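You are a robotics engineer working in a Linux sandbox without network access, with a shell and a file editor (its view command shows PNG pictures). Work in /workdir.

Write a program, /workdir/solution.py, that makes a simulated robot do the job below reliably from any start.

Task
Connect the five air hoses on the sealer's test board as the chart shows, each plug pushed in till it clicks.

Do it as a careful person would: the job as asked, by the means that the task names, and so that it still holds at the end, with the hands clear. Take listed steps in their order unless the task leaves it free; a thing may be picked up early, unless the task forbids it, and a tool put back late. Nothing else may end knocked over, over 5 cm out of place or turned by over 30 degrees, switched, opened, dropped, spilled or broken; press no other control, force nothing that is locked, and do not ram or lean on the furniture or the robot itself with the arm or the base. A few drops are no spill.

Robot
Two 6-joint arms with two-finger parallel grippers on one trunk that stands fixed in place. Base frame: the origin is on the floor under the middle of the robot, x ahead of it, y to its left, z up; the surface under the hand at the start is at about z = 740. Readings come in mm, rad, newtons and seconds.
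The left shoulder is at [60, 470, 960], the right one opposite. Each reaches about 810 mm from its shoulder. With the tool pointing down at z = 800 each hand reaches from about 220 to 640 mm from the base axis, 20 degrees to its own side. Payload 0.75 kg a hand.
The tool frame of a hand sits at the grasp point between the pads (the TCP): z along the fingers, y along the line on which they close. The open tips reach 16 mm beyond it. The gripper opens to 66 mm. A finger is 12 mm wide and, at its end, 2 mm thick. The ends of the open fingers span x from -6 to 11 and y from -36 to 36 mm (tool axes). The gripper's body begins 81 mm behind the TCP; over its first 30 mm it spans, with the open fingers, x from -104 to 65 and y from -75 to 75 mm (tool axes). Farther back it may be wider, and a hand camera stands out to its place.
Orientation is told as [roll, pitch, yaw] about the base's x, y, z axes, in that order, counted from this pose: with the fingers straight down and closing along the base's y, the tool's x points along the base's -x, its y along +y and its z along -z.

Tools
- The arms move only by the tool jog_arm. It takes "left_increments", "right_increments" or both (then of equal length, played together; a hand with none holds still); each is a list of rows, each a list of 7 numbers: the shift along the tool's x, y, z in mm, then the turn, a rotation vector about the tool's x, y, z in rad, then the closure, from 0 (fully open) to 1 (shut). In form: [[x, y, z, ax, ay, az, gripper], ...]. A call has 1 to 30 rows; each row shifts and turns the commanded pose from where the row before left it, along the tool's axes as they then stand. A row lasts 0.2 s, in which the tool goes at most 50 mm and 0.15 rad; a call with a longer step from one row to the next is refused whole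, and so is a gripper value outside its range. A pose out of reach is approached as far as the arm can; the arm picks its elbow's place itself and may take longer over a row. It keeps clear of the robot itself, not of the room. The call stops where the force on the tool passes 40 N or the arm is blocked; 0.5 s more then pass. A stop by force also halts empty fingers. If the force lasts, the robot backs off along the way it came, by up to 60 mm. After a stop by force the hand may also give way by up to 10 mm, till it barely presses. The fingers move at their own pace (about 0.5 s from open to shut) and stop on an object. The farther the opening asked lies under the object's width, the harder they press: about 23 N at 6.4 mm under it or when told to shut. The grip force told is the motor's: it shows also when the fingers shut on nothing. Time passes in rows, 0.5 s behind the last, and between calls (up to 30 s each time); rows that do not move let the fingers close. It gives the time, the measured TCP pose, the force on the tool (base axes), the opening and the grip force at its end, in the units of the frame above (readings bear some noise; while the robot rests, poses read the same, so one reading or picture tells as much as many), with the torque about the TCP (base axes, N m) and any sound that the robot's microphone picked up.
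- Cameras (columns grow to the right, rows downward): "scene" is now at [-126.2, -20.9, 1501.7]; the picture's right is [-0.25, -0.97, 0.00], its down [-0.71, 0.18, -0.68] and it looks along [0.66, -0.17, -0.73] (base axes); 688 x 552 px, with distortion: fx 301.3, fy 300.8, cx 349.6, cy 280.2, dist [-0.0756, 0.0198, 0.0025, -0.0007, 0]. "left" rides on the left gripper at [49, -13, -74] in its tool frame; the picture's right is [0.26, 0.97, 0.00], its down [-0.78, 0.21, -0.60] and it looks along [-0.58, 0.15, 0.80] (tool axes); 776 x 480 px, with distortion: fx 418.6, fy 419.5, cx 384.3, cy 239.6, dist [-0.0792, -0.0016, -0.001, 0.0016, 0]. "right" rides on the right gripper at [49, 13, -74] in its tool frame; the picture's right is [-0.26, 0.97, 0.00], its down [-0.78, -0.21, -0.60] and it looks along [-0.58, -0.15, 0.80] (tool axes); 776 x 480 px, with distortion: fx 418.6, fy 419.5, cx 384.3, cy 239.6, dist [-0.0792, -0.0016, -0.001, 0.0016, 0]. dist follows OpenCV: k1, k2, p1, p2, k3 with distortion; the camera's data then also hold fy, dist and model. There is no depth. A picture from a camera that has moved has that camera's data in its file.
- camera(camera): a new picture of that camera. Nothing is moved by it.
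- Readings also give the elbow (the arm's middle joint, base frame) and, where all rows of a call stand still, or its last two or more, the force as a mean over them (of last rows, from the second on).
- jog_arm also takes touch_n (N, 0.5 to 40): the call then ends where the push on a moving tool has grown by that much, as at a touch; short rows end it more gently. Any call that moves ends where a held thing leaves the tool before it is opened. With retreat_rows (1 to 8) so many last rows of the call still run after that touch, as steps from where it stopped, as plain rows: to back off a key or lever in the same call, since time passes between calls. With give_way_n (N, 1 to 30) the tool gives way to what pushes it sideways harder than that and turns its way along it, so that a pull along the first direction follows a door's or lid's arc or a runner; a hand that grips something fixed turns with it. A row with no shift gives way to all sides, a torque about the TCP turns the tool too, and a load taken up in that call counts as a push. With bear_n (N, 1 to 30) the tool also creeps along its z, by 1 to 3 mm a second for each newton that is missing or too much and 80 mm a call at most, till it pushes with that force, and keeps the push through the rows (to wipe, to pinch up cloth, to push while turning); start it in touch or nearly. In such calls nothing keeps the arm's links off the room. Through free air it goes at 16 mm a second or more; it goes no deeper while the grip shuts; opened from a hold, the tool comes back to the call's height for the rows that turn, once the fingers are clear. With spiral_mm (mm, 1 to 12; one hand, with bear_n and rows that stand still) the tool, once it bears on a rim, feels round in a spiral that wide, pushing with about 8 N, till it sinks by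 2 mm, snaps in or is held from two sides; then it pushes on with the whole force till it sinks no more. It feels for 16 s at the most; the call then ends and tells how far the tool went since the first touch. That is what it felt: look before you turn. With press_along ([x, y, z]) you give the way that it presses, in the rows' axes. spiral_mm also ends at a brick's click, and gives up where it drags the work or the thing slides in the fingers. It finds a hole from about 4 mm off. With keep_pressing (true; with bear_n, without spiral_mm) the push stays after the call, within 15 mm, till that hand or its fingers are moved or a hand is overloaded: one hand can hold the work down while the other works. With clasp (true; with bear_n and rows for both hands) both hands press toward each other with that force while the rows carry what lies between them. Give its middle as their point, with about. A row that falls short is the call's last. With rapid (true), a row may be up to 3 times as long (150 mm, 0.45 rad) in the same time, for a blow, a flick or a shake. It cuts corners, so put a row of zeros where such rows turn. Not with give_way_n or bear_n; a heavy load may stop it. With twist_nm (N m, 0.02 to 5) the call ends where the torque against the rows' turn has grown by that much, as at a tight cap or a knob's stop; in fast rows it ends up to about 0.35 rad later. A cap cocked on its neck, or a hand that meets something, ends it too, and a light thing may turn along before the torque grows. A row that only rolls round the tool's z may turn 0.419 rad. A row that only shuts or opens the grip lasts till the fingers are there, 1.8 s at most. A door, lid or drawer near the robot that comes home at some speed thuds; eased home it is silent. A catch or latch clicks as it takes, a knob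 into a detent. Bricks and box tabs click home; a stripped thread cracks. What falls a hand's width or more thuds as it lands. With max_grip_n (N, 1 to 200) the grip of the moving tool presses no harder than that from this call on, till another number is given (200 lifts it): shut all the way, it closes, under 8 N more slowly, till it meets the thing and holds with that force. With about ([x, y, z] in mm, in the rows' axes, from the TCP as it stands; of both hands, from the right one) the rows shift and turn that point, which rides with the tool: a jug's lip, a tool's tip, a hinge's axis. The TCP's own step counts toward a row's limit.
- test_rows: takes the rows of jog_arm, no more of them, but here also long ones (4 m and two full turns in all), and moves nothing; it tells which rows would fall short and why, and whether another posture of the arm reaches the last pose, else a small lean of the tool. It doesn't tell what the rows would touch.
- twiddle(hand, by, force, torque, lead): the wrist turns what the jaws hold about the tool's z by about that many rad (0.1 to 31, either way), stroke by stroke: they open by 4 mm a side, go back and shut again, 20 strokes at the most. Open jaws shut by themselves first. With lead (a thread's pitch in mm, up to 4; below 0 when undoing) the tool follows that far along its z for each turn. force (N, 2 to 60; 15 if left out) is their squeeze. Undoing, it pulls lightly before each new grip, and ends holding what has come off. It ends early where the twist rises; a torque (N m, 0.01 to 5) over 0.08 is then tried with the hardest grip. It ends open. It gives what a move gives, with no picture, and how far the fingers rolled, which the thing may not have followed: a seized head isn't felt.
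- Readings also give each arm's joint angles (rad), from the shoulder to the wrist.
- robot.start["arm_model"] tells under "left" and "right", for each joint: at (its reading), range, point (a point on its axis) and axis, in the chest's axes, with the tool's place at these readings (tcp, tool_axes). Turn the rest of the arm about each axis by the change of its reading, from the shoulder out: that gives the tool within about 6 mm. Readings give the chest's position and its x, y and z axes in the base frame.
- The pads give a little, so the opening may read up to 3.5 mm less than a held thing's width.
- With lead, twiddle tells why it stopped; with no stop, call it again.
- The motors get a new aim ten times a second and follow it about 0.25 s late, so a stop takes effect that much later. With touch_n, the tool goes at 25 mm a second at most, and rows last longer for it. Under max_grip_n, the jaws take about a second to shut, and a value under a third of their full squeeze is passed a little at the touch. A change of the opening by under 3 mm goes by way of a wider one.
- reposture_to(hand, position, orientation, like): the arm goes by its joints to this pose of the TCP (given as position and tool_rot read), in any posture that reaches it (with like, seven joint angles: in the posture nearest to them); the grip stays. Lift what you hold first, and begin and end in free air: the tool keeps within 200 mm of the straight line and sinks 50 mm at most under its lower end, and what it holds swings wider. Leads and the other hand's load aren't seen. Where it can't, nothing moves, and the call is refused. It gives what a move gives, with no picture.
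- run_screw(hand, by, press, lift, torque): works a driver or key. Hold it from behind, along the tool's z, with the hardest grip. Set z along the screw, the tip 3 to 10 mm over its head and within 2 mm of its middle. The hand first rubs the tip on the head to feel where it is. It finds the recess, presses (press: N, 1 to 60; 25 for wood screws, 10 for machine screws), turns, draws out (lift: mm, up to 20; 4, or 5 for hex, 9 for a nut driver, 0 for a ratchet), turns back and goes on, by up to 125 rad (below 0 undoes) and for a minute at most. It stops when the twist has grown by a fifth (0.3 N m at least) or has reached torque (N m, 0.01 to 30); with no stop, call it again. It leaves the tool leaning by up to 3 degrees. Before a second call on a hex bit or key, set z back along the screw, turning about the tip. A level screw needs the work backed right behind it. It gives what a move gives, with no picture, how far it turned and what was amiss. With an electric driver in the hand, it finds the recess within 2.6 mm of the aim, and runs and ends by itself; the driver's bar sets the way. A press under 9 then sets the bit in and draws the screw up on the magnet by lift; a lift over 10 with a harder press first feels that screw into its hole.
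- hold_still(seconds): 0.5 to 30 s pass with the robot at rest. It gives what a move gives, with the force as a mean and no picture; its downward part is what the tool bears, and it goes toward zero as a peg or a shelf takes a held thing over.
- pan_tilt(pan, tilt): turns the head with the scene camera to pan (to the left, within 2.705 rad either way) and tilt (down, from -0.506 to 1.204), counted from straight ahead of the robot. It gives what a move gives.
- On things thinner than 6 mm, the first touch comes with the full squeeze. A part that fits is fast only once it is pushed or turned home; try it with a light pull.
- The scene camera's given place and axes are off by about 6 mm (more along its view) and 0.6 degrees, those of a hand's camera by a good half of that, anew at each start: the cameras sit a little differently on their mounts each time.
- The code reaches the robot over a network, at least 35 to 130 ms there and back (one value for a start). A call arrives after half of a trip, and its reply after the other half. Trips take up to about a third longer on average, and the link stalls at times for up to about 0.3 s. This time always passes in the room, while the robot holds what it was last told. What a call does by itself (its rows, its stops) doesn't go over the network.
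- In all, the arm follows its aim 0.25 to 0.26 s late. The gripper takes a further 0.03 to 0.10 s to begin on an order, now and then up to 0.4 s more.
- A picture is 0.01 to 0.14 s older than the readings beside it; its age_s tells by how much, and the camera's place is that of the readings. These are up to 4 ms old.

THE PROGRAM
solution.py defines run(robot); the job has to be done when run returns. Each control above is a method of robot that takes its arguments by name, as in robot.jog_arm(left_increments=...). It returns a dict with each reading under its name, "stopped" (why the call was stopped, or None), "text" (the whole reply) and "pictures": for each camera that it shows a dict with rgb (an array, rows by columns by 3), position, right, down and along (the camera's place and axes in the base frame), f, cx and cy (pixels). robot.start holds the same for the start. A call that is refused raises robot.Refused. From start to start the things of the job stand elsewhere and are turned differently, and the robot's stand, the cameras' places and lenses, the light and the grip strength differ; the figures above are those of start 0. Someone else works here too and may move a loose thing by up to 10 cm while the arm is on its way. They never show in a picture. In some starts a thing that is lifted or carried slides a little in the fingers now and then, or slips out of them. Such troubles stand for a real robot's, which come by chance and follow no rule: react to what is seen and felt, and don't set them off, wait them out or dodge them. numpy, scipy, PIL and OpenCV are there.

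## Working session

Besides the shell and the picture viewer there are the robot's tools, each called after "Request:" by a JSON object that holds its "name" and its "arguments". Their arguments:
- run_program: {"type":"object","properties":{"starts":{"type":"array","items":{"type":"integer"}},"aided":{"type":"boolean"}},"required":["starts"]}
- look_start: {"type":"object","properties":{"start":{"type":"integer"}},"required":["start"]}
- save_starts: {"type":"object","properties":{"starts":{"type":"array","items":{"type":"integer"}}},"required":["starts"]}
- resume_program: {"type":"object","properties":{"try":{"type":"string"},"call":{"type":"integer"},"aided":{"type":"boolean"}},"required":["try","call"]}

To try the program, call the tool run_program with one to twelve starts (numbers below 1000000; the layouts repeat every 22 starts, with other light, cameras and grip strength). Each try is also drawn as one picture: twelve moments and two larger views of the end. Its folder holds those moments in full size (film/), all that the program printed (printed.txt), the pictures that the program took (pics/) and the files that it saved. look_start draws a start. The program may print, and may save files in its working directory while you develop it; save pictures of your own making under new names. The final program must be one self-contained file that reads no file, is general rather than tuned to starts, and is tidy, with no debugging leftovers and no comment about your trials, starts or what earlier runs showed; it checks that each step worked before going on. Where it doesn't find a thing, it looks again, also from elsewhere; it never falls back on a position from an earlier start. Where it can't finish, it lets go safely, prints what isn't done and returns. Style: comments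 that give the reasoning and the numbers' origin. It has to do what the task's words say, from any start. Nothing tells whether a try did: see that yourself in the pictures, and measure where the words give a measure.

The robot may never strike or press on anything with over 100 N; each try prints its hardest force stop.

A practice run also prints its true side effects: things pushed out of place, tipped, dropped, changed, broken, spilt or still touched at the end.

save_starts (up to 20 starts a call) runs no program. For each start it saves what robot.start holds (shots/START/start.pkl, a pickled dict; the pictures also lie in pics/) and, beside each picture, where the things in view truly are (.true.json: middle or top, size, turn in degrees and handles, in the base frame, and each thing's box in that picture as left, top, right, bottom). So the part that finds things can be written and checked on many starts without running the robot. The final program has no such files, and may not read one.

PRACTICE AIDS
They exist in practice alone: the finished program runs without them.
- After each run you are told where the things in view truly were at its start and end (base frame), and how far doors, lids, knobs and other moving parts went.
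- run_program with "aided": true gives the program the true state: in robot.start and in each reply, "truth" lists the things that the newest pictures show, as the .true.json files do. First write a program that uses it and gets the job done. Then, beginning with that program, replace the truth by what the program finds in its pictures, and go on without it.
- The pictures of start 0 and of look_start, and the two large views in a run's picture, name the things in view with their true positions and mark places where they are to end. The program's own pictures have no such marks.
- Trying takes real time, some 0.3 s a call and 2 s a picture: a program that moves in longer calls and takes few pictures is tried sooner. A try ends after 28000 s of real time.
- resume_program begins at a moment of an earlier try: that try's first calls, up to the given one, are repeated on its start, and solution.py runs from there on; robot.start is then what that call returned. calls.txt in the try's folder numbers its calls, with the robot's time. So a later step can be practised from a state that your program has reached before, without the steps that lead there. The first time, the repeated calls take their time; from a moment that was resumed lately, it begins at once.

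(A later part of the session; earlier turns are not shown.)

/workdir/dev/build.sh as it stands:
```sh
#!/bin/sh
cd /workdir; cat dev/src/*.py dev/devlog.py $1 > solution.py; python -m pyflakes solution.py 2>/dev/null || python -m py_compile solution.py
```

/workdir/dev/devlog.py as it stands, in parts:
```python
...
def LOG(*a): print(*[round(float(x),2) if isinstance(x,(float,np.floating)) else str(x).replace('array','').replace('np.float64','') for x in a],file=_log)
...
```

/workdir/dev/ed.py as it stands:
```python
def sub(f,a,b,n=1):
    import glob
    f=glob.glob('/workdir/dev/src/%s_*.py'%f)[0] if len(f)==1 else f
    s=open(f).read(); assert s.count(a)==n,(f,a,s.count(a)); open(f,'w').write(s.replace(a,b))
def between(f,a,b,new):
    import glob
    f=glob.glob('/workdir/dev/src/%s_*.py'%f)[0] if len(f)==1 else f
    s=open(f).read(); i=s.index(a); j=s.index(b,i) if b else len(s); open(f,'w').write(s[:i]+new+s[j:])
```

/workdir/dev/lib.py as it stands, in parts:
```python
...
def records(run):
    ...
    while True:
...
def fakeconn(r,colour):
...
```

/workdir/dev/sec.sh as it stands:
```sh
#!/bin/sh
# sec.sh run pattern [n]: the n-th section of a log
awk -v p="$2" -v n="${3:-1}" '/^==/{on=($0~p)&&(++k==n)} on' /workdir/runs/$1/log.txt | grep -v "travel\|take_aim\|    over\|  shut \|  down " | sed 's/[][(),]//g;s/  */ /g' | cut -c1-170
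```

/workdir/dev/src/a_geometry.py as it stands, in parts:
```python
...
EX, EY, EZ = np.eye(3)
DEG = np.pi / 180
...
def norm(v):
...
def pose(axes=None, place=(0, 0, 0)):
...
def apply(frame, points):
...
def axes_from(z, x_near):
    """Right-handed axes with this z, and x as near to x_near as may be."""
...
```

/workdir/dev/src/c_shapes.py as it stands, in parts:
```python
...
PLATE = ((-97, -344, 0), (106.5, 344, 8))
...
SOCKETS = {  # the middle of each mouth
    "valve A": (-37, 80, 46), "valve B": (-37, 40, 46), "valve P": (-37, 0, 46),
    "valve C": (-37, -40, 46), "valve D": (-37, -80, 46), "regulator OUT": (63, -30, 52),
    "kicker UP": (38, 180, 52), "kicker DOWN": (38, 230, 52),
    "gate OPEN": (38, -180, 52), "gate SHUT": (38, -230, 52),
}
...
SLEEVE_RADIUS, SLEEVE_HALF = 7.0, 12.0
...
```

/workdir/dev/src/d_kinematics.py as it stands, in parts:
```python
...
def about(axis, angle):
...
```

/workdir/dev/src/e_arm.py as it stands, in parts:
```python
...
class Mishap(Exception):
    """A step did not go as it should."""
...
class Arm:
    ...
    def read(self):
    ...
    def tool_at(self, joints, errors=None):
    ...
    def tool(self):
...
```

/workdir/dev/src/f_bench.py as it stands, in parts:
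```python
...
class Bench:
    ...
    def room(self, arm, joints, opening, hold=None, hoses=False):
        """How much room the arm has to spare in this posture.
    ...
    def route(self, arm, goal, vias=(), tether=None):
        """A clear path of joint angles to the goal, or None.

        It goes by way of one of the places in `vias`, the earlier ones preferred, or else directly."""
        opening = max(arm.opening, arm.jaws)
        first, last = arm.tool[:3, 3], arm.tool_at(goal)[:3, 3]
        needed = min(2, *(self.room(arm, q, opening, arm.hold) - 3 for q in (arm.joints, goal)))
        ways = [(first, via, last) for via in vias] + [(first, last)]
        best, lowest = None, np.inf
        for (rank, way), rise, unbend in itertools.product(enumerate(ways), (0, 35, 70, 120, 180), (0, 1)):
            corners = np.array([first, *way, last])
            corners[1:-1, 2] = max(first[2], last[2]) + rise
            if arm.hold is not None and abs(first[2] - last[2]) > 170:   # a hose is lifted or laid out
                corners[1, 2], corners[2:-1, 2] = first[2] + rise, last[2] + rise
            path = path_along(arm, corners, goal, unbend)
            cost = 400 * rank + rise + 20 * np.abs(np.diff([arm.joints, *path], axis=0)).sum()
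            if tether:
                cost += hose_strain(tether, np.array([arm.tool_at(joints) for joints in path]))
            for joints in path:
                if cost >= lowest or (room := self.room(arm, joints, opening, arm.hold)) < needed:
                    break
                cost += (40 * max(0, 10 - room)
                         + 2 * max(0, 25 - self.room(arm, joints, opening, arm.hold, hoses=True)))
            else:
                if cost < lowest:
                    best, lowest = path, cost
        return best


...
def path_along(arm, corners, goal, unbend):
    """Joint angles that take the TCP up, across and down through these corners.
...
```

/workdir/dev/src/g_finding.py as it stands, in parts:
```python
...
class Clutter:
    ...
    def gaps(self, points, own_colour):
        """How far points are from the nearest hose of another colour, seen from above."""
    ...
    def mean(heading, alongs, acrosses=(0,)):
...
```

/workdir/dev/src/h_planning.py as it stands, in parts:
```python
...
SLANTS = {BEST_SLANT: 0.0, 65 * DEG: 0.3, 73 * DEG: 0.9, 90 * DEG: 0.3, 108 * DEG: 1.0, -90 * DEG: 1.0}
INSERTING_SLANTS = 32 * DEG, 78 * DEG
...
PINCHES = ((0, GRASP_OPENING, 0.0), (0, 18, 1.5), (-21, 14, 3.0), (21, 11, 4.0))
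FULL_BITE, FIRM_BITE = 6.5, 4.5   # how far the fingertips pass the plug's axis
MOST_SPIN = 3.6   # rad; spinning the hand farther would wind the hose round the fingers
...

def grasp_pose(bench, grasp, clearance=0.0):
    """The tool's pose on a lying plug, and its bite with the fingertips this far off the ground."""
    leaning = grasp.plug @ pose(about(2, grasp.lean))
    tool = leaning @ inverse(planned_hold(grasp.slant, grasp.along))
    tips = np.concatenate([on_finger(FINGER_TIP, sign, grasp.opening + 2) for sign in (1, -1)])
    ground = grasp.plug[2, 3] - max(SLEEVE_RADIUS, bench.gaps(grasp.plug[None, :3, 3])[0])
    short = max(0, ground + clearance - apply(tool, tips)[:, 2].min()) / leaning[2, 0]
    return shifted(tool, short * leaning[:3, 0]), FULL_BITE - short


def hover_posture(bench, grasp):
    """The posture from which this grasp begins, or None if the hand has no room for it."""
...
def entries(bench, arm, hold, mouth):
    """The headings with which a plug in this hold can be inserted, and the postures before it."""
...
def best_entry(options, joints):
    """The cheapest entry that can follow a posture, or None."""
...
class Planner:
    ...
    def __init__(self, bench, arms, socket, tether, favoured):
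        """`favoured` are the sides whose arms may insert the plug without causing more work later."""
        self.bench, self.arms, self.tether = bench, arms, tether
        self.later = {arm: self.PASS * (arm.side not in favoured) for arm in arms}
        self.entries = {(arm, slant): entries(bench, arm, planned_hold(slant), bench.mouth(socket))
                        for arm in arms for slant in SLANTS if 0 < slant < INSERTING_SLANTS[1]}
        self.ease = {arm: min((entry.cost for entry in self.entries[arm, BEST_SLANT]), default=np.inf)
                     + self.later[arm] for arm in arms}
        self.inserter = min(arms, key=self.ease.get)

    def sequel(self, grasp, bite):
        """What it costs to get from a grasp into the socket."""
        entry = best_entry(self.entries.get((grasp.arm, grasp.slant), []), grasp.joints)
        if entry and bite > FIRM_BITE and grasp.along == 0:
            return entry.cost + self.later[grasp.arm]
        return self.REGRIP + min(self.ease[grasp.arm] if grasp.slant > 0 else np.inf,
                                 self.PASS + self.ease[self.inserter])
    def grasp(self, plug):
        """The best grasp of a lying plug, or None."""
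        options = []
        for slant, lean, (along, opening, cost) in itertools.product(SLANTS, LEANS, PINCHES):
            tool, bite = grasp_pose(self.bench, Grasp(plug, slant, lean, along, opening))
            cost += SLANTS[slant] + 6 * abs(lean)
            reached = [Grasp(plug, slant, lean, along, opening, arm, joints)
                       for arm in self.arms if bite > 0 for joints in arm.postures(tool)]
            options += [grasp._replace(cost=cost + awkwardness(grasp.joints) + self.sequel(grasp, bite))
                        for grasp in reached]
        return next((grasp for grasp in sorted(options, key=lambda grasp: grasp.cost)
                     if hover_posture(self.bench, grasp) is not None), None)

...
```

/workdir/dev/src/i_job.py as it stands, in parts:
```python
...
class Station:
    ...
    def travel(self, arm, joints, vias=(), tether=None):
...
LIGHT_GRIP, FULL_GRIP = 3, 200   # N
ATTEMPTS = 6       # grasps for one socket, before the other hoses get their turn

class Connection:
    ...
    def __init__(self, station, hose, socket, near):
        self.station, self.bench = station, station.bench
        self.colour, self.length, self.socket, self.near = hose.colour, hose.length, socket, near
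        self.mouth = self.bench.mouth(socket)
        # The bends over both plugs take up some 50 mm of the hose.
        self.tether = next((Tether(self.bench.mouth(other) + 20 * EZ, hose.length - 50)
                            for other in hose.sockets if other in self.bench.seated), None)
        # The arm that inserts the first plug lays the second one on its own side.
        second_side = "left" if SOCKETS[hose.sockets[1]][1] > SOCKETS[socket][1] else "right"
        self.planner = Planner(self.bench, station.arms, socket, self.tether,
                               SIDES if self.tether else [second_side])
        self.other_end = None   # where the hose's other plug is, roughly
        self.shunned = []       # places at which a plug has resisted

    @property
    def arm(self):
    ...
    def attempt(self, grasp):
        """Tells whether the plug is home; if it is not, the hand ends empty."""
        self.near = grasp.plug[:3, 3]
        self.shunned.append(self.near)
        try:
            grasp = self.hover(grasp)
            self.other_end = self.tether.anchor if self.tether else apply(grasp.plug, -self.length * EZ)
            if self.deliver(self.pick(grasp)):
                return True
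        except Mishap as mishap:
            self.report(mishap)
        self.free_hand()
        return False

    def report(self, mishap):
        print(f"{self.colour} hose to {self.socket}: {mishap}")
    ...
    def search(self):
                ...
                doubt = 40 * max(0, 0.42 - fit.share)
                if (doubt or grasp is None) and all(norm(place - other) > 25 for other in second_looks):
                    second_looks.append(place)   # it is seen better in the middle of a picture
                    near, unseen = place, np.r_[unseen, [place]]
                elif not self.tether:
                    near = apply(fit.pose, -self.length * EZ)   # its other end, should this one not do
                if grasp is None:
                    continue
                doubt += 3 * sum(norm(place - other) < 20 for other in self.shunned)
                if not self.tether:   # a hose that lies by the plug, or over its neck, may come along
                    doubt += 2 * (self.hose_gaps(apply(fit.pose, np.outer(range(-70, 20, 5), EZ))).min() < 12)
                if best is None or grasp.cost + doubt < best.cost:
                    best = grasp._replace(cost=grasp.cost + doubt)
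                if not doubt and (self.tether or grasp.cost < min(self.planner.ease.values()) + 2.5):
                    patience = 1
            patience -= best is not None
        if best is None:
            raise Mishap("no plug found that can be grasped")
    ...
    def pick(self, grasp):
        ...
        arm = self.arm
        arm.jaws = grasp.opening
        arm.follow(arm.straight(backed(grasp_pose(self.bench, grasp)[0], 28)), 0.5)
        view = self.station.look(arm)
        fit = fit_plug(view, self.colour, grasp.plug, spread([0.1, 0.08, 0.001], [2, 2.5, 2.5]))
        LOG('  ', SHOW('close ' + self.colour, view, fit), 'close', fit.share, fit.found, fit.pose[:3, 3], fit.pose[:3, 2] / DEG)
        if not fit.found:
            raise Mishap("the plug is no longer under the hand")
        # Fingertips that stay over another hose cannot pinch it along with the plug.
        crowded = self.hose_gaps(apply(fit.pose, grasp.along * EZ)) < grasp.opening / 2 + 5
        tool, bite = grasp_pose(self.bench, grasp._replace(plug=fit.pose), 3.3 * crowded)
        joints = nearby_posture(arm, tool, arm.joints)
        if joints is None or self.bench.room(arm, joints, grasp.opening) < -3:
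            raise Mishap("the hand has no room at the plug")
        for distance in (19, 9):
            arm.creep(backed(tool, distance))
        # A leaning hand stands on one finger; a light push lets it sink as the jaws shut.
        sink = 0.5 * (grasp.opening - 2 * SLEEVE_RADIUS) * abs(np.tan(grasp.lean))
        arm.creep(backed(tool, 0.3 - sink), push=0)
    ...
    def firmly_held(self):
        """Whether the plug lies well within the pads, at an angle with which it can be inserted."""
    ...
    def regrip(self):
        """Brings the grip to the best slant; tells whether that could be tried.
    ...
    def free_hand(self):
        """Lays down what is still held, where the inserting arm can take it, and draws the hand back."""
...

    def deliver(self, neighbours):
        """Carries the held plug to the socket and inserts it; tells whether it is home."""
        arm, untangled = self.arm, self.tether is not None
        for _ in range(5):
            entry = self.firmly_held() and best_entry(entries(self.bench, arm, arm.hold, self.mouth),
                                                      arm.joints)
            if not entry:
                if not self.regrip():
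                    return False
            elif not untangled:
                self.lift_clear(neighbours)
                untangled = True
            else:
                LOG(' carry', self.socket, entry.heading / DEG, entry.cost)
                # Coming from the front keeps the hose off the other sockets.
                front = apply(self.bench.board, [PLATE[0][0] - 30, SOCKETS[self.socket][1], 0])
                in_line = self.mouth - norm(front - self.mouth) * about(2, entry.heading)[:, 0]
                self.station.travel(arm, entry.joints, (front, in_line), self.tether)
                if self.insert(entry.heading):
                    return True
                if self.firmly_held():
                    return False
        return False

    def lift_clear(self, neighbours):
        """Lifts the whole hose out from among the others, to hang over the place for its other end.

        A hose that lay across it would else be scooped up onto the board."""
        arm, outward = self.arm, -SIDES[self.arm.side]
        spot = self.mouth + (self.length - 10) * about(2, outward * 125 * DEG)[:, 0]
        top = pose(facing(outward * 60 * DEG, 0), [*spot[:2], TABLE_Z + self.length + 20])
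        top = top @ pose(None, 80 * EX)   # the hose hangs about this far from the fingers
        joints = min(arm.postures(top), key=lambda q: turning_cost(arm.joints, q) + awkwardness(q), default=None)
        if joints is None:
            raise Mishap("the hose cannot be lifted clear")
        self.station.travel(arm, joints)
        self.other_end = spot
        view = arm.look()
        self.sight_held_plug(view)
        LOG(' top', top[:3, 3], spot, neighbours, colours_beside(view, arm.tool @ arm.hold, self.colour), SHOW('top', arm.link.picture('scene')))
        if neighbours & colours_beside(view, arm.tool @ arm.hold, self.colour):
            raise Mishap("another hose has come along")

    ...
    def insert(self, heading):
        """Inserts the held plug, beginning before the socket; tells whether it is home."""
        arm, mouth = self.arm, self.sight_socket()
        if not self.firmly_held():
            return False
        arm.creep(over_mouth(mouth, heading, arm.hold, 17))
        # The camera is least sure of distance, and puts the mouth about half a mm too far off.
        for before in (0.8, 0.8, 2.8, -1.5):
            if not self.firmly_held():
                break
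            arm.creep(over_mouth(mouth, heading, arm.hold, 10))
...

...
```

```bash
cd /workdir; grep -H "MISHAP\|MISS\|note" runs/016_*/log.txt | cut -c10-170; cat > dev/moved.py <<'EOF'
import sys,glob
sys.path.insert(0,'/workdir/dev')
from lib import *
for d in sorted(glob.glob('/workdir/runs/%s_start*'%sys.argv[1])):
    run=d.split('/')[-1]; rs=records(run); last={}; cur=None; done=set(); out=[]
    for r in rs:
        w=r['name'].split()
        if w[0]=='held': cur=w[1]; done.add(cur)
        for t in r['truth'] or []:
            if t['name'].endswith('air hose') or 'chart' in t['name']:
                c=t['name'].split()[0]; x=np.array(t['centre'])
                if c in last and c not in done and norm(x-last[c][0])>12: out.append('%s d%d-d%d(%s) %s'%(c,last[c][1],r['n'],r['name'],np.round(x-last[c][0]).astype(int)))
                last[c]=x,r['n']
    print(run,*out,sep='; ')
EOF
python dev/moved.py 016
```

```text
start44/log.txt:   MISS depth 0.22
start46/log.txt:   MISS depth 0.15
start48/log.txt:MISHAP no clear way for the arm
start49/log.txt:MISHAP another hose has come along
start49/log.txt:MISHAP another hose has come along
start50/log.txt:MISHAP too many attempts
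start50/log.txt:   MISS depth 0.32
start50/log.txt:   note 1253.0 ['stopped in row 5 (left hand): the held thing left the tool; the commanded pose is now the measured one']
start50/log.txt:MISHAP the left arm was stopped: stopped in row 5 (left hand): the held thing left the tool; the commanded pose is now the measured one
start50/log.txt:   note 1361.0 ['stopped in row 6 (left hand): the held thing left the tool; the commanded pose is now the measured one']
start50/log.txt:MISHAP the left arm was stopped: stopped in row 6 (left hand): the held thing left the tool; the commanded pose is now the measured one
start50/log.txt:MISHAP too many attempts
start51/log.txt:   MISS depth 2.32
start51/log.txt:   MISS depth 3.42
start55/log.txt:   MISS depth 0.58
start55/log.txt:   MISS depth 0.14
start55/log.txt:   MISS depth -0.25
start55/log.txt:   MISS depth -0.32
016_start44
016_start45
016_start46
016_start47; red d63-d64(held green) [-33 -13  -1]
016_start48
016_start49
016_start50
016_start51
016_start52
016_start53; green d25-d26(held black) [-23 -16  -6]
016_start54
016_start55; green d21-d22(held black) [-24  -8   2]
```

```bash
cd /workdir; grep -n "^==\|MISS\|MISHAP" runs/016_start55/log.txt | cut -c1-60 | grep -B1 MISS;  for s in 44 46 51 48; do grep "^==\|MISS\|MISHAP" runs/016_start$s/log.txt | cut -c1-60 | grep -B1 MIS; done; grep -B12 "no clear" runs/016_start48/log.txt | cut -c1-150;  grep -B7 "note" runs/016_start50/log.txt | cut -c1-150
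```

```text
157:== blue valve A 265.6
191:   MISS depth 0.58
--
348:== red kicker DOWN 532.9
391:   MISS depth 0.14
405:   MISS depth -0.25
419:   MISS depth -0.32
== yellow valve C 617.7
   MISS depth 0.22
== green gate OPEN 444.6
   MISS depth 0.15
== black regulator OUT 137.1
   MISS depth 2.32
--
== blue kicker UP 376.7
   MISS depth 3.42
== red valve B 531.2
MISHAP no clear way for the arm
IN gate OPEN d082
== red valve B 531.2
  travel right 27 [ 46.  40.  48.  18. 107.  47.] lag [-1.  9. -9.  6.  3.  4.]
  d083 search [320. -93.] [(([ 256., -129.,  748.]), ([-0.,  1., -0.]), (0.78))]
  travel right 11 [  9.  -2. 111.   6.  92.   6.] lag [-7. 13.  8.  2. -5. -7.]
  d084 search [ 280. -431.] [(([ 273., -482.,  748.]), ([ 0.1, -1. ,  0.1]), (0.73))]
  travel right 9 [47. 16. 87. 18. 92. 43.] lag [ 0. 14. -8. 11. -1.  2.]
  d085 search [ 245. -168.] [(([ 256., -129.,  746.]), ([-0.,  1., -0.]), (0.78)), (([ 274., -483.,  747.]), ([ 0.1, -1. , -0. ]), (0.71))]
  travel right 6 [ 52.  41.  45.  20. 106.  53.] lag [ -1.  13. -14.   8.   4.   3.]
  d086 search [283. -56.] [(([ 256., -129.,  746.]), ([-0.,  1.,  0.]), (0.78))]
 pick right red [ 273.3 -482.2  747.6] [ 0.1 -1.   0.1] slant 57.0 lean 0.0 along 0 24.0 cost 4.29
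M valve B
MISHAP no clear way for the arm
   d177 plug 0.66 True [333.1  61.5 746.2] [-41.7  39.3  -0.1]
   d178 close 0.72 True [332.9  61.7 747. ] [-41.9  39.1   0.3]
   down  [-16.4  -0.1   4.1] [-15.6   0.    2.7] [-4.1, 5.1, 2.9]
   shut 9.9 26.8 [-1.3, 1.5, 6.8]
   d179 held 0.74 True w 9.9 [-15.5  -0.4   3. ] 64.33
   firm 9.9 5.63 20.92
lay regulator OUT [294.9 120.2 747. ] [-47.8  31.5   0. ]
   note 1253.0 ['stopped in row 5 (left hand): the held thing left the tool; the commanded pose is now the measured one']
--
   d198 plug 0.69 True [323.4  66.7 746.6] [-45.   35.5   1.1]
   d199 close 0.76 True [323.6  66.7 746.5] [-44.7  35.9  -0.8]
   down  [-17.1  -0.6   4.3] [-15.8   0.    3.1] [-4.2, 7.0, 4.2]
   shut 9.9 31.2 [-3.5, 5.1, 6.3]
   d200 held 0.72 True w 9.5 [-15.9  -0.4   3.1] 65.09
   firm 9.5 5.57 21.22
lay regulator OUT [294.9 120.2 747. ] [-47.8  31.5  -0. ]
   note 1361.0 ['stopped in row 6 (left hand): the held thing left the tool; the commanded pose is now the measured one']
```

```bash
cd /workdir; dev/sec.sh 016_start50 "black regulator" | grep  "pick\|held\|^re\|^lay" | cut -c1-110| sed -n 1,34p; sed -n 61,75p dev/lib.py
```

```text
 pick right black 432.6 -43. 783.8 -1. 0.2 0.1 slant 90.0 lean 0.0 along 0 24.0 cost 4.64
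 d031 held 0.5 True w 12.6 5.9 0.1 10. 88.58
re regulator OUT 341.4 -140. 747. 4.2 -57.1 0. 
 d032 held 0.74 True w 12.6 6.2 0.2 9.9 67.07
re regulator OUT 341.4 -140. 749.3 3.9 -57.2 -0. 
 d033 held 0.75 True w 12.6 6.2 0.2 9.9 67.04
re regulator OUT 341.4 -140. 749.3 4. -57.2 0. 
 d034 held 0.75 True w 12.6 6.2 0.1 9.9 67.14
re regulator OUT 341.4 -140. 749.3 3.8 -57.2 0. 
 d035 held 0.76 True w 12.6 6.3 0.1 9.9 67.05
re regulator OUT 341.4 -140. 749.3 3.9 -57.2 -0. 
 d036 held 0.75 True w 12.6 6.2 0.1 9.9 67.02
lay regulator OUT 341.4 -140. 749.3 -33.7 -46.3 0. 
 pick right black 334.4 -141.1 746.1 -0.7 -0.7 -0. slant 90.0 lean 0.0 along 0 24.0 cost 4.6
 d040 held 0.62 True w 12.6 4. 0.2 10.6 90.68
re regulator OUT 341.4 -140. 747. 3.7 -57.2 -0. 
 d041 held 0.73 True w 12.6 4.5 0.3 8.7 68.52
re regulator OUT 341.4 -140. 749.6 4.5 -57.1 0. 
 d042 held 0.74 True w 12.6 4.5 0.3 8.7 68.47
re regulator OUT 341.4 -140. 749.6 4.6 -57.1 -0. 
 d043 held 0.75 True w 12.6 4.3 0.1 8.8 67.23
re regulator OUT 341.4 -140. 749.5 4.2 -57.1 0. 
 d044 held 0.74 True w 12.6 4.3 0.3 8.9 67.31
re regulator OUT 341.4 -140. 749.4 4.2 -57.1 0. 
 d045 held 0.74 True w 12.6 4.5 0.3 8.7 68.27
lay regulator OUT 341.4 -140. 749.6 -33.1 -46.7 0. 
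 pick right black 338.3 -144.3 746.1 -0.7 -0.7 0. slant 90.0 lean 0.0 along 0 24.0 cost 7.59
 d052 held 0.67 True w 12.6 5.4 0.3 9.5 86.55
re regulator OUT 341.4 -140. 747.4 5.3 -57. -0. 
 d053 held 0.71 True w 12.6 5. 0.3 9.2 69.6
re regulator OUT 341.4 -140. 749.3 4. -57.2 0. 
 d054 held 0.73 True w 12.6 5. 0.2 9.2 69.18
re regulator OUT 341.4 -140. 749.4 3.8 -57.2 -0. 
 d055 held 0.73 True w 12.6 5.1 0.1 9. 69.65
def fakearms(r):
    out=[]
    for side,(e,m) in zip(SIDES,r['arms']):
        a=Arm.__new__(Arm); a.side=side; a.errors=e; a.told_mount=m; a.hold=None; a.opening=a.jaws=24.
        a.joints=postures(side,pose(DOWN,SHOULDERS[side]+[290,0,50]))[0]
        if side==r['side']: a.joints=r['joints']; a.hold=r['hold']
        out.append(a)
    return out
def fakeconn(r,colour):
    b=Bench(r['board'])
    for s in r['seated']: b.add_plug(s)
    st=Station.__new__(Station); st.arms=fakearms(r); st.bench=b; st.arm=[a for a in st.arms if a.side==r['side']][0]; st.clutter=np.full(MAP.shape[:2],0.08,np.float32)
    h=[h for h in CHART if h.colour==colour][0]
    return Connection(st,h,[s for s in h.sockets if s not in b.seated][0],None)
def hd(p): return int(np.arctan2(p[1,2],p[0,2])/DEG)
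```

```bash
cd /workdir; sed -n 378,440p runs/016_start55/log.txt | sed 's/[][(),]//g;s/  */ /g' | cut -c1-100
```

```text
 firm 12.7 4.9 1.6
 d097 board 0.43 29 0.1 0.1 -0. 0.3 -0.4 0.5
 d097 held 0.64 True w 12.7 1.6 0.1 11.9 72.49
 try -0.8 0
 over -1.3 -1.9 8. 
 over 1.2 -0.3 4.5
 over 0.5 0.3 2.2
 push -0.2 -0.2 0.4 1.11 12.7 
 push 0.1 -0.4 0.1 2.81 12.7 
 push 0.3 -0.5 0. 4.6 12.7 
 push 0.9 -0.7 -0.1 6.33 12.7 
 d098 board 0.41 53 -0.1 0.1 -0.1 0.4 -0.1 -0.2
 d098 held 0.63 True w 12.7 1.6 0.2 12. 74.76
 MISS depth 0.14
 firm 12.7 4.67 1.77
 d099 board 0.53 36 0.1 0.1 -0. 0.1 -0.2 0.6
 d099 held 0.62 True w 12.7 1.4 0.1 12.1 72.98
 try -0.8 0
 over 0.1 -1. 9.3
 over 0.7 -0.5 5.1
 push -1.5 1.7 1. 0.15 12.7 
 push -0.6 1.1 0.2 1.7 12.7 
 push 0.4 0.6 0.2 3.53 12.7 
 push 0.7 0.6 -0. 5.27 12.7 
 push 0.7 0.4 0.1 7.12 12.7 
 d100 board 0.41 55 -0.1 0. -0.1 0.2 -0. -0.2
 d100 held 0.6 True w 12.7 1.2 0.3 12.3 72.97
 MISS depth -0.25
 firm 12.7 4.28 2.0
 d101 board 0.58 39 0.1 0. 0. 0.2 0.1 -0.1
 d101 held 0.63 True w 12.7 1.5 0.1 12. 73.53
 try -2.8 0
 over -1.2 -0.3 6.7
 over -1.5 -0.5 2.2
 over 0.2 0.3 1.7
 push 0.6 -0.5 2.2 2.02 12.7 
 push -0.2 0.6 0.2 3.01 12.7 
 push -0.1 0.6 0.2 4.84 12.7 
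 push -0.1 0.6 0.1 6.64 12.7 
 d102 board 0.39 52 0.2 0. -0.1 0.2 0.3 0. 
 d102 held 0.6 True w 12.7 1.3 0.1 12.2 72.6
 MISS depth -0.32
 firm 12.7 4.39 1.98
 d103 board 0.55 39 0.1 0.1 -0. 0.3 -0.1 -0. 
 d103 held 0.65 True w 12.7 1.5 0.1 12. 73.34
 try 1.5 0
 over 0.7 0.7 9.4
 over 0.5 0.2 6.6
 push -0.3 1.1 1.8 -0.15 12.7 
 push -0. 0.8 -1.4 0.53 12.7 
 push 0.4 0.3 -3.2 1.6 12.7 
 push 0.1 0.4 -5.4 2.55 12.7 
 push 0.1 0.2 -6.5 3.94 12.7 
 push 0.4 0.3 -7.3 5.42 12.7 
 push 0.3 0.4 -7.7 7.06 12.7 
 push 0.2 0.4 -10.1 7.87 12.7 
 push 0.2 0.5 -12. 8.9 12.7 snap
 pull -0.21
IN kicker DOWN d104
== yellow valve C 659.3
take_aim left True -0. -17.2 -5.2 -2. -1.2 -0.5
 travel right 12 48. 23. 76. 13. 94. 42. lag 2. 4. 1. 8. -6. 4.
 d105 search 270. -125. 
```

```bash
cd /workdir; cat dev/bias.py; cat > dev/regr.py <<'EOF'
import sys,glob,re
for b in sys.argv[1:]:
  for d in sorted(glob.glob('/workdir/runs/%s_start*'%b)):
    L=open(d+'/log.txt').read().split('\n'); out=[]
    for i,l in enumerate(L):
        if l.startswith('re '):
            f=lambda rng:next(((float(L[k].split()[-1]),float(L[k+1].split()[2]) if 'firm' in L[k+1] else 0) for k in rng if ' held ' in L[k]),(0,0))
            a,c=f(range(i,0,-1)),f(range(i,len(L)))
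            if out and abs(a[0]-last)<0.01: last=c[0]; continue
            last=c[0]; out.append('%s %d/%.1f>%d/%.1f'%(l.split()[2],*a,*c))
    print(d[-11:],'; '.join(out[:7]))
EOF
python dev/regr.py 015 016
```

```text
import sys,re,numpy as np,glob
np.set_printoptions(precision=1,suppress=True,linewidth=170)
num=lambda l:[float(x) for x in re.findall(r'-?\d+\.\d*',l)]
R={}; M=[]; OV=[]
for f in sys.argv[1:]:
    for l in open(f+'/log.txt'):
        if l.startswith('=='): c=l.split()[1]; s=l.split()[3]
        if l.startswith(' pick'): arm=l.split()[1]
        if l.startswith(' carry'): h=np.radians(num(l)[0]); k=0; Rm=np.array([[np.cos(h),np.sin(h)],[-np.sin(h),np.cos(h)]]); mid=None; off=np.zeros(2)
        if l.startswith('   try'): off=np.array(num(l)[:2])
        if l.startswith('    over'): OV.append(num(l))
        if l.startswith('    push'):
            p=np.array(num(l)); e=Rm@p[:2]+(off if '013' not in f else [(0,0,-2.5,2.5)[min(k,3)],0]); e[1]*=1 if arm=='right' else -1
            if -6>p[2] and mid is None: mid=e
            if 'snap' in l: R.setdefault((c,s),[]).append([*mid,p[2],p[3]])
        if 'MISS' in l:
            k+=1; mid=None
            if num(l)[0]<3: M.append((s,e))
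for k,v in R.items(): v=np.array(v); print(k,len(v),v.mean(0),v.std(0),v[:,0])
v=np.concatenate(list(R.values())); print('all',len(v),v.mean(0),v.std(0)); print('miss',*['%s%s'%m for m in M]); print('over',np.array(OV).std(0))
015_start11 OUT 58/0.0>58/8.9; A 56/0.0>57/7.5
015_start13 OUT 57/0.0>57/6.7; A 58/0.0>58/7.4
015_start19 OUT 56/0.0>57/7.8; A 57/0.0>57/7.5
/015_start3 OUT 56/0.0>57/7.5; A 56/0.0>57/7.4
/015_start8 OUT 57/0.0>57/8.0; A 57/0.0>58/7.2; OPEN 87/6.4>67/8.2
/015_start9 OUT 57/0.0>58/7.2; A 57/0.0>57/7.0
016_start44 OUT 88/6.2>68/8.3; OUT 66/7.6>62/8.0; DOWN 86/7.1>70/8.7
016_start45 D 88/5.7>67/8.9
016_start46 OUT 89/6.3>65/8.5; C 90/6.6>73/8.0
016_start47 OUT 89/7.3>69/8.7; C 89/5.0>65/8.1
016_start48 OUT 89/6.2>66/8.7; OUT 64/5.8>57/7.5; OPEN 85/6.5>66/9.1
016_start49 OUT 89/6.4>66/8.5; OUT 65/6.8>57/7.7
016_start50 OUT 88/6.2>67/8.6; OUT 90/5.4>68/9.0; OUT 86/6.9>69/8.6; OUT 88/6.2>67/8.8; OUT 87/6.0>67/8.7; OUT 87/7.2>69/8.8; B 89/4.8>66/8.2
016_start51 OUT 92/7.8>69/8.9; B 88/6.0>70/8.3; C 88/5.5>65/8.2
016_start52 OUT 85/6.0>65/8.8; OPEN 88/6.9>68/9.1; DOWN 87/5.2>61/8.2
016_start53 OUT 88/7.2>68/8.4; OUT 65/6.3>57/7.6; B 86/5.6>66/8.4
016_start54 OUT 90/7.5>69/9.0; OUT 90/6.6>68/8.9; OUT 90/7.0>67/8.9; OUT 89/6.5>67/9.0; OUT 88/6.7>67/8.9; B 108/2.9>60/7.9; C 87/5.5>68/8.2
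016_start55 OUT 89/6.9>68/9.0
```

```bash
cd /workdir; cat > dev/bias.py <<'EOF'
import sys,re,numpy as np,glob
np.set_printoptions(precision=1,suppress=True,linewidth=170)
num=lambda l:[float(x) for x in re.findall(r'-?\d+\.\d*',l)]
R=[]; M=[]
for f in [f for b in sys.argv[1:] for f in sorted(glob.glob('/workdir/runs/%s_start*'%b))]:
    for l in open(f+'/log.txt'):
        if l.startswith('=='): c=l.split()[1]; s=l.split()[3]
        if l.startswith(' pick'): arm=l.split()[1]
        if ' held ' in l: sl=num(l)[-1]
        if ' board ' in l: sup=int(l.split()[3])
        if l.startswith(' carry'): h=np.radians(num(l)[0]); k=0; Rm=np.array([[np.cos(h),np.sin(h)],[-np.sin(h),np.cos(h)]]); mid=None
        if l.startswith('   try'): off=np.array([num(l)[0],0])
        if l.startswith('    push'):
            p=np.array(num(l)); e=Rm@p[:2]+off; e[1]*=1 if arm=='right' else -1
            if -6>p[2] and mid is None: mid=e
            if 'snap' in l and mid is not None: R.append((s,[*mid,sl,sup,np.degrees(h)]))
        if 'MISS' in l:
            mid=None
            if num(l)[0]<3: M.append('%s %s s%d %s'%(f[-3:],s,sl,e))
for k in dict(R): v=np.array([x for s,x in R if s==k]); print(k,len(v),v.mean(0),v.std(0))
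v=np.array([x for s,x in R])
for a,b in((30,61),(61,69),(69,80)): w=v[(v[:,2]>a)&(v[:,2]<=b)]; print(a,b,len(w),w.mean(0),w.std(0))
print('miss',*M,sep='; ')
EOF
python dev/bias.py 016
```

```text
Traceback (most recent call last):
  File "/workdir/dev/bias.py", line 9, in <module>
    if ' held ' in l: sl=num(l)[-1]
                         ~~~~~~^^^^
IndexError: list index out of range
```

```bash
cd /workdir; sed -i "s/if ' held ' in l: sl/if ' held 0' in l: sl/;s/if ' board ' in l: sup/if ' board 0' in l: sup/" dev/bias.py; python dev/bias.py 016; cd runs/016_start55;  python /workdir/dev/mont.py /workdir/tmp/a.png 2 0.9 d097_board.jpg d097_held_red.jpg d098_board.jpg d098_held_red.jpg
```

```text
P 12 [ -1.5   0.3  59.5 187.4   0.8] [ 0.4  0.3  5.  30.5  2.8]
OUT 11 [ -0.9   0.1  61.2 190.   60.9] [ 0.5  0.2  3.5 13.9  2.9]
A 12 [ -1.5   0.2  60.1 211.1  -2.5] [ 0.3  0.2  2.8 16.5  6. ]
UP 12 [-1.2  0.2 59.6 78.2 -0.8] [ 0.5  0.2  3.2 14.4  2.8]
D 12 [ -0.9   0.3  60.1 189.8   0. ] [ 0.4  0.3  4.9 26.5  0. ]
OPEN 12 [-0.8 -0.  63.5 69.7  0. ] [0.6 0.3 4.9 9.4 0. ]
B 12 [ -1.3   0.2  61.1 154.5   0.8] [ 0.5  0.3  4.8 18.6  2.8]
DOWN 12 [-0.9 -0.1 65.8 38.3  0. ] [ 0.9  0.3  5.5 13.   0. ]
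C 12 [ -1.    0.1  69.6 118.6  -0.8] [ 0.4  0.3  6.8 15.2  2.8]
SHUT 12 [-1.1  0.1 62.3 43.3  0. ] [0.4 0.2 3.1 6.2 0. ]
30 61 67 [ -1.3   0.2  58.2 152.9   4. ] [ 0.5  0.3  1.1 62.4 16.3]
61 69 34 [ -1.1   0.1  65.  100.1  10.9] [ 0.5  0.2  2.1 59.9 23.6]
69 80 17 [-0.4 -0.1 72.  83.7  0. ] [ 0.7  0.3  2.8 41.2  0. ]
miss; t44 C s69 [-0.2  0.3]; t46 OPEN s57 [0.9 1.5]; t50 D s57 [-0.1 -0.7]; t51 OUT s61 [-0.3 -0.7]; t55 A s60 [ 0.  -0.9]; t55 DOWN s74 [0.1 0.7]; t55 DOWN s72 [-0.1 -0.4]; t55 DOWN s72 [-2.9 -0.6]
```

View /workdir/tmp/a.png

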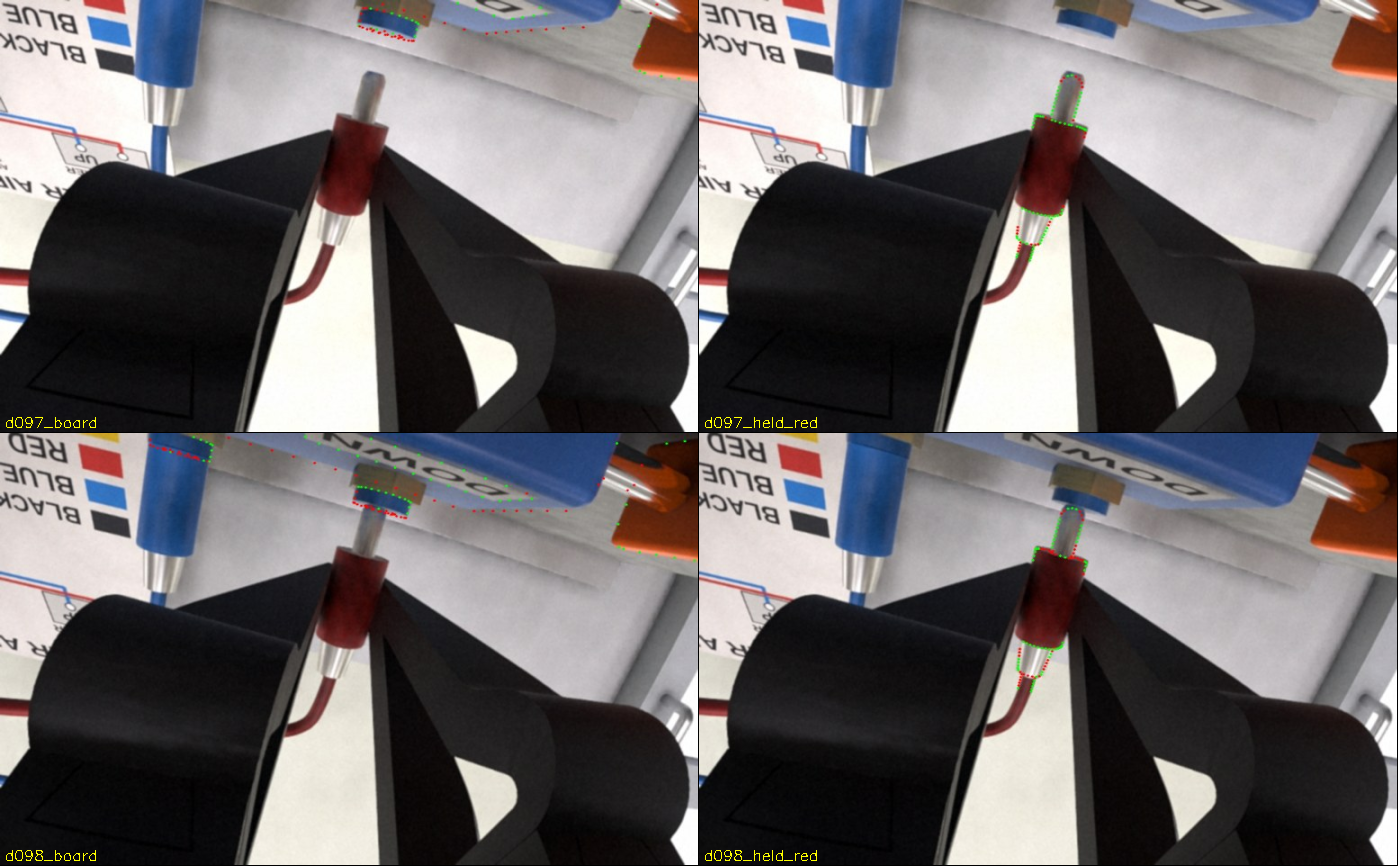

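```bash
cd /workdir; sed -i 's/st.clutter=np.full(MAP.shape\[:2\],0.08,np.float32)/st.clutter=Clutter(b)/' dev/lib.py; head -4 dev/lib.py; cat > /tmp/t.py <<'EOF'
import sys,glob
sys.path.insert(0,'/workdir/dev')
from lib import *
r=[r for r in records('016_start48') if r['n']==86][0]
c=fakeconn(r,'red'); arm=c.arm
f=pose(axes_from([0.1,-1,0.07],EZ),[273.3,-482.2,747.6])
g=c.planner.grasp(f); q=hover_posture(c.bench,g); print(arm.joints/DEG,q/DEG,g.slant/DEG,g.cost)
arm.opening=66; arm.jaws=40
b=c.bench; first,last=arm.tool[:3,3],arm.tool_at(q)[:3,3]
print([b.room(arm,x,66) for x in (arm.joints,q)],first,last)
for rise in (0,70,180):
  for unb in (0,1):
    co=np.array([first,first,last,last]); co[1:-1,2]=max(first[2],last[2])+rise
    print(rise,unb,[int(b.room(arm,x,66)) for x in path_along(arm,co,q,unb)][-22:])
EOF
python /tmp/t.py
```

```text
import glob,os,pickle,json,time,sys
_d=os.path.dirname(os.path.abspath(__file__))
for _f in sorted(glob.glob(_d+'/src/*.py')): exec(compile(open(_f).read(),_f,'exec'))
np.set_printoptions(precision=2,suppress=True,linewidth=170)
[ 51.93  40.62  45.78  19.05 105.93  52.5 ] [ 31.39   7.91 143.72 -37.93  55.29 -34.15] 57.0 4.286074330161893
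[np.float64(136.74130249023438), np.float64(24.11663818359375)] [315.9  -45.44 977.18] [ 271.46 -463.85  824.08]
0 0 [133, 130, 128, 126, 106, 85, 61, 55, 23, 15, 8, 0, -1, 3, 14, 25, 24, 24]
0 1 [23, 22, 20, 18, 13, 7, 0, -1, -3, -4, -6, -5, -2, -3, 0, 0, -1, 3, 14, 25, 24, 24]
70 0 [164, 197, 198, 166, 147, 133, 115, 106, 86, 64, 55, 49, 40, 33, 12, 2, -1, 2, 13, 25, 24, 24]
70 1 [39, 31, 26, 20, 18, 18, 18, 19, 18, 18, 21, 24, 28, 33, 12, 2, -1, 2, 13, 25, 24, 24]
180 0 [188, 170, 159, 160, 147, 141, 136, 131, 127, 123, 114, 87, 61, 39, 17, 4, -1, 1, 12, 25, 24, 24]
180 1 [101, 102, 101, 100, 100, 101, 103, 105, 107, 110, 114, 87, 61, 39, 17, 4, -1, 1, 12, 25, 24, 24]
```

```bash
cd /workdir; cat > /tmp/e.py <<'EOF'
import sys; sys.path.insert(0,'/workdir/dev')
from ed import *
sub('f','abs(first[2] - last[2]) > 170','abs(first[2] - last[2]) > 125')
sub('h','''FULL_BITE, FIRM_BITE = 6.5, 4.5   # how far the fingertips pass the plug's axis''','''FULL_BITE, FIRM_BITE, SHALLOW_BITE = 6.5, 4.5, 3.7   # how far the fingertips pass the plug's axis''')
sub('h','''def grasp_pose(bench, grasp, clearance=0.0):
    """The tool's pose on a lying plug, and its bite with the fingertips this far off the ground."""''','''def grasp_pose(bench, grasp, shallow=False):
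    """The tool's pose on a lying plug, and the bite that the ground leaves it."""''')
sub('h','''    ground = grasp.plug[2, 3] - max(SLEEVE_RADIUS, bench.gaps(grasp.plug[None, :3, 3])[0])
    short = max(0, ground + clearance - apply(tool, tips)[:, 2].min()) / leaning[2, 0]''','''    depth = SHALLOW_BITE if shallow else max(SLEEVE_RADIUS, bench.gaps(grasp.plug[None, :3, 3])[0])
    short = max(0, grasp.plug[2, 3] - depth - apply(tool, tips)[:, 2].min()) / leaning[2, 0]''')
sub('i','''        # Fingertips that stay over another hose cannot pinch it along with the plug.
''','''        # Fingertips that stay over another hose cannot pinch it along with the plug.  A steep
        # grasp is shallow too, as the plug works 3 mm deeper into the pads when it is pivoted.
''')
sub('i','''        tool, bite = grasp_pose(self.bench, grasp._replace(plug=fit.pose), 3.3 * crowded)''','''        steep = grasp.slant > INSERTING_SLANTS[1]
        tool, bite = grasp_pose(self.bench, grasp._replace(plug=fit.pose), crowded or steep)''')
sub('i','''puts the mouth about half a mm too far off.
        for before in (0.8, 0.8, 2.8, -1.5):''','''puts the mouth about 1 mm too far off.
        for before in (1.1, 0.4, -1.4, 2.6):''')
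between('i','    def deliver(self','    def lift_clear','''    def entry(self):
        """The best way into the socket with the plug as it is held, if there is one."""
        arm = self.arm
        return self.firmly_held() and best_entry(entries(self.bench, arm, arm.hold, self.mouth), arm.joints)

    def deliver(self, neighbours):
        """Carries the held plug to the socket and inserts it; tells whether it is home."""
        untangled = self.tether is not None
        for _ in range(4):
            entry = self.entry() or (self.regrip() and self.entry())
            if not entry:
                break
            if not untangled:
                self.lift_clear(neighbours)
                untangled = True
                continue
            LOG(' carry', self.socket, entry.heading / DEG, entry.cost)
            # Coming from the front keeps the hose off the other sockets.
            front = apply(self.bench.board, [PLATE[0][0] - 30, SOCKETS[self.socket][1], 0])
            in_line = self.mouth - norm(front - self.mouth) * about(2, entry.heading)[:, 0]
            self.station.travel(self.arm, entry.joints, (front, in_line), self.tether)
            if self.insert(entry.heading):
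                return True
            if self.firmly_held():   # a fresh grasp may do better
                break
        return False

''')
sub('i','''        self.shunned = []       # places at which a plug has resisted
''','')
sub('i','''        self.shunned.append(self.near)
''','''        self.planner.tried.append(grasp)
''')
sub('i','''                doubt += 3 * sum(norm(place - other) < 20 for other in self.shunned)
''','''                doubt += 2 * len(self.planner.tried_at(fit.pose))
''')
sub('h','''        self.inserter = min(arms, key=self.ease.get)
''','''        self.inserter = min(arms, key=self.ease.get)
        if self.ease[self.inserter] == np.inf:
            raise Mishap(f"neither hand has room at {socket}")
        self.tried = []   # grasps that have come to nothing

    def tried_at(self, plug):
        return [grasp for grasp in self.tried if norm(grasp.plug[:3, 3] - plug[:3, 3]) < 20]
''')
sub('h','''            cost += SLANTS[slant] + 6 * abs(lean)
''','''            cost += SLANTS[slant] + 6 * abs(lean) + sum(old.slant == slant for old in self.tried_at(plug))
''')
sub('i','''        self.near = grasp.plug[:3, 3]
        self.planner.tried.append(grasp)
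''','''        self.near = grasp.plug[:3, 3]
''')
sub('i','''            self.report(mishap)
        self.free_hand()
        return False
''','''            self.report(mishap)
        self.planner.tried.append(grasp)
        self.free_hand()
        return False
''')
sub('i','ATTEMPTS = 6 ','ATTEMPTS = 8 ')
EOF
python /tmp/e.py; dev/build.sh
```

```text
(no output)
```

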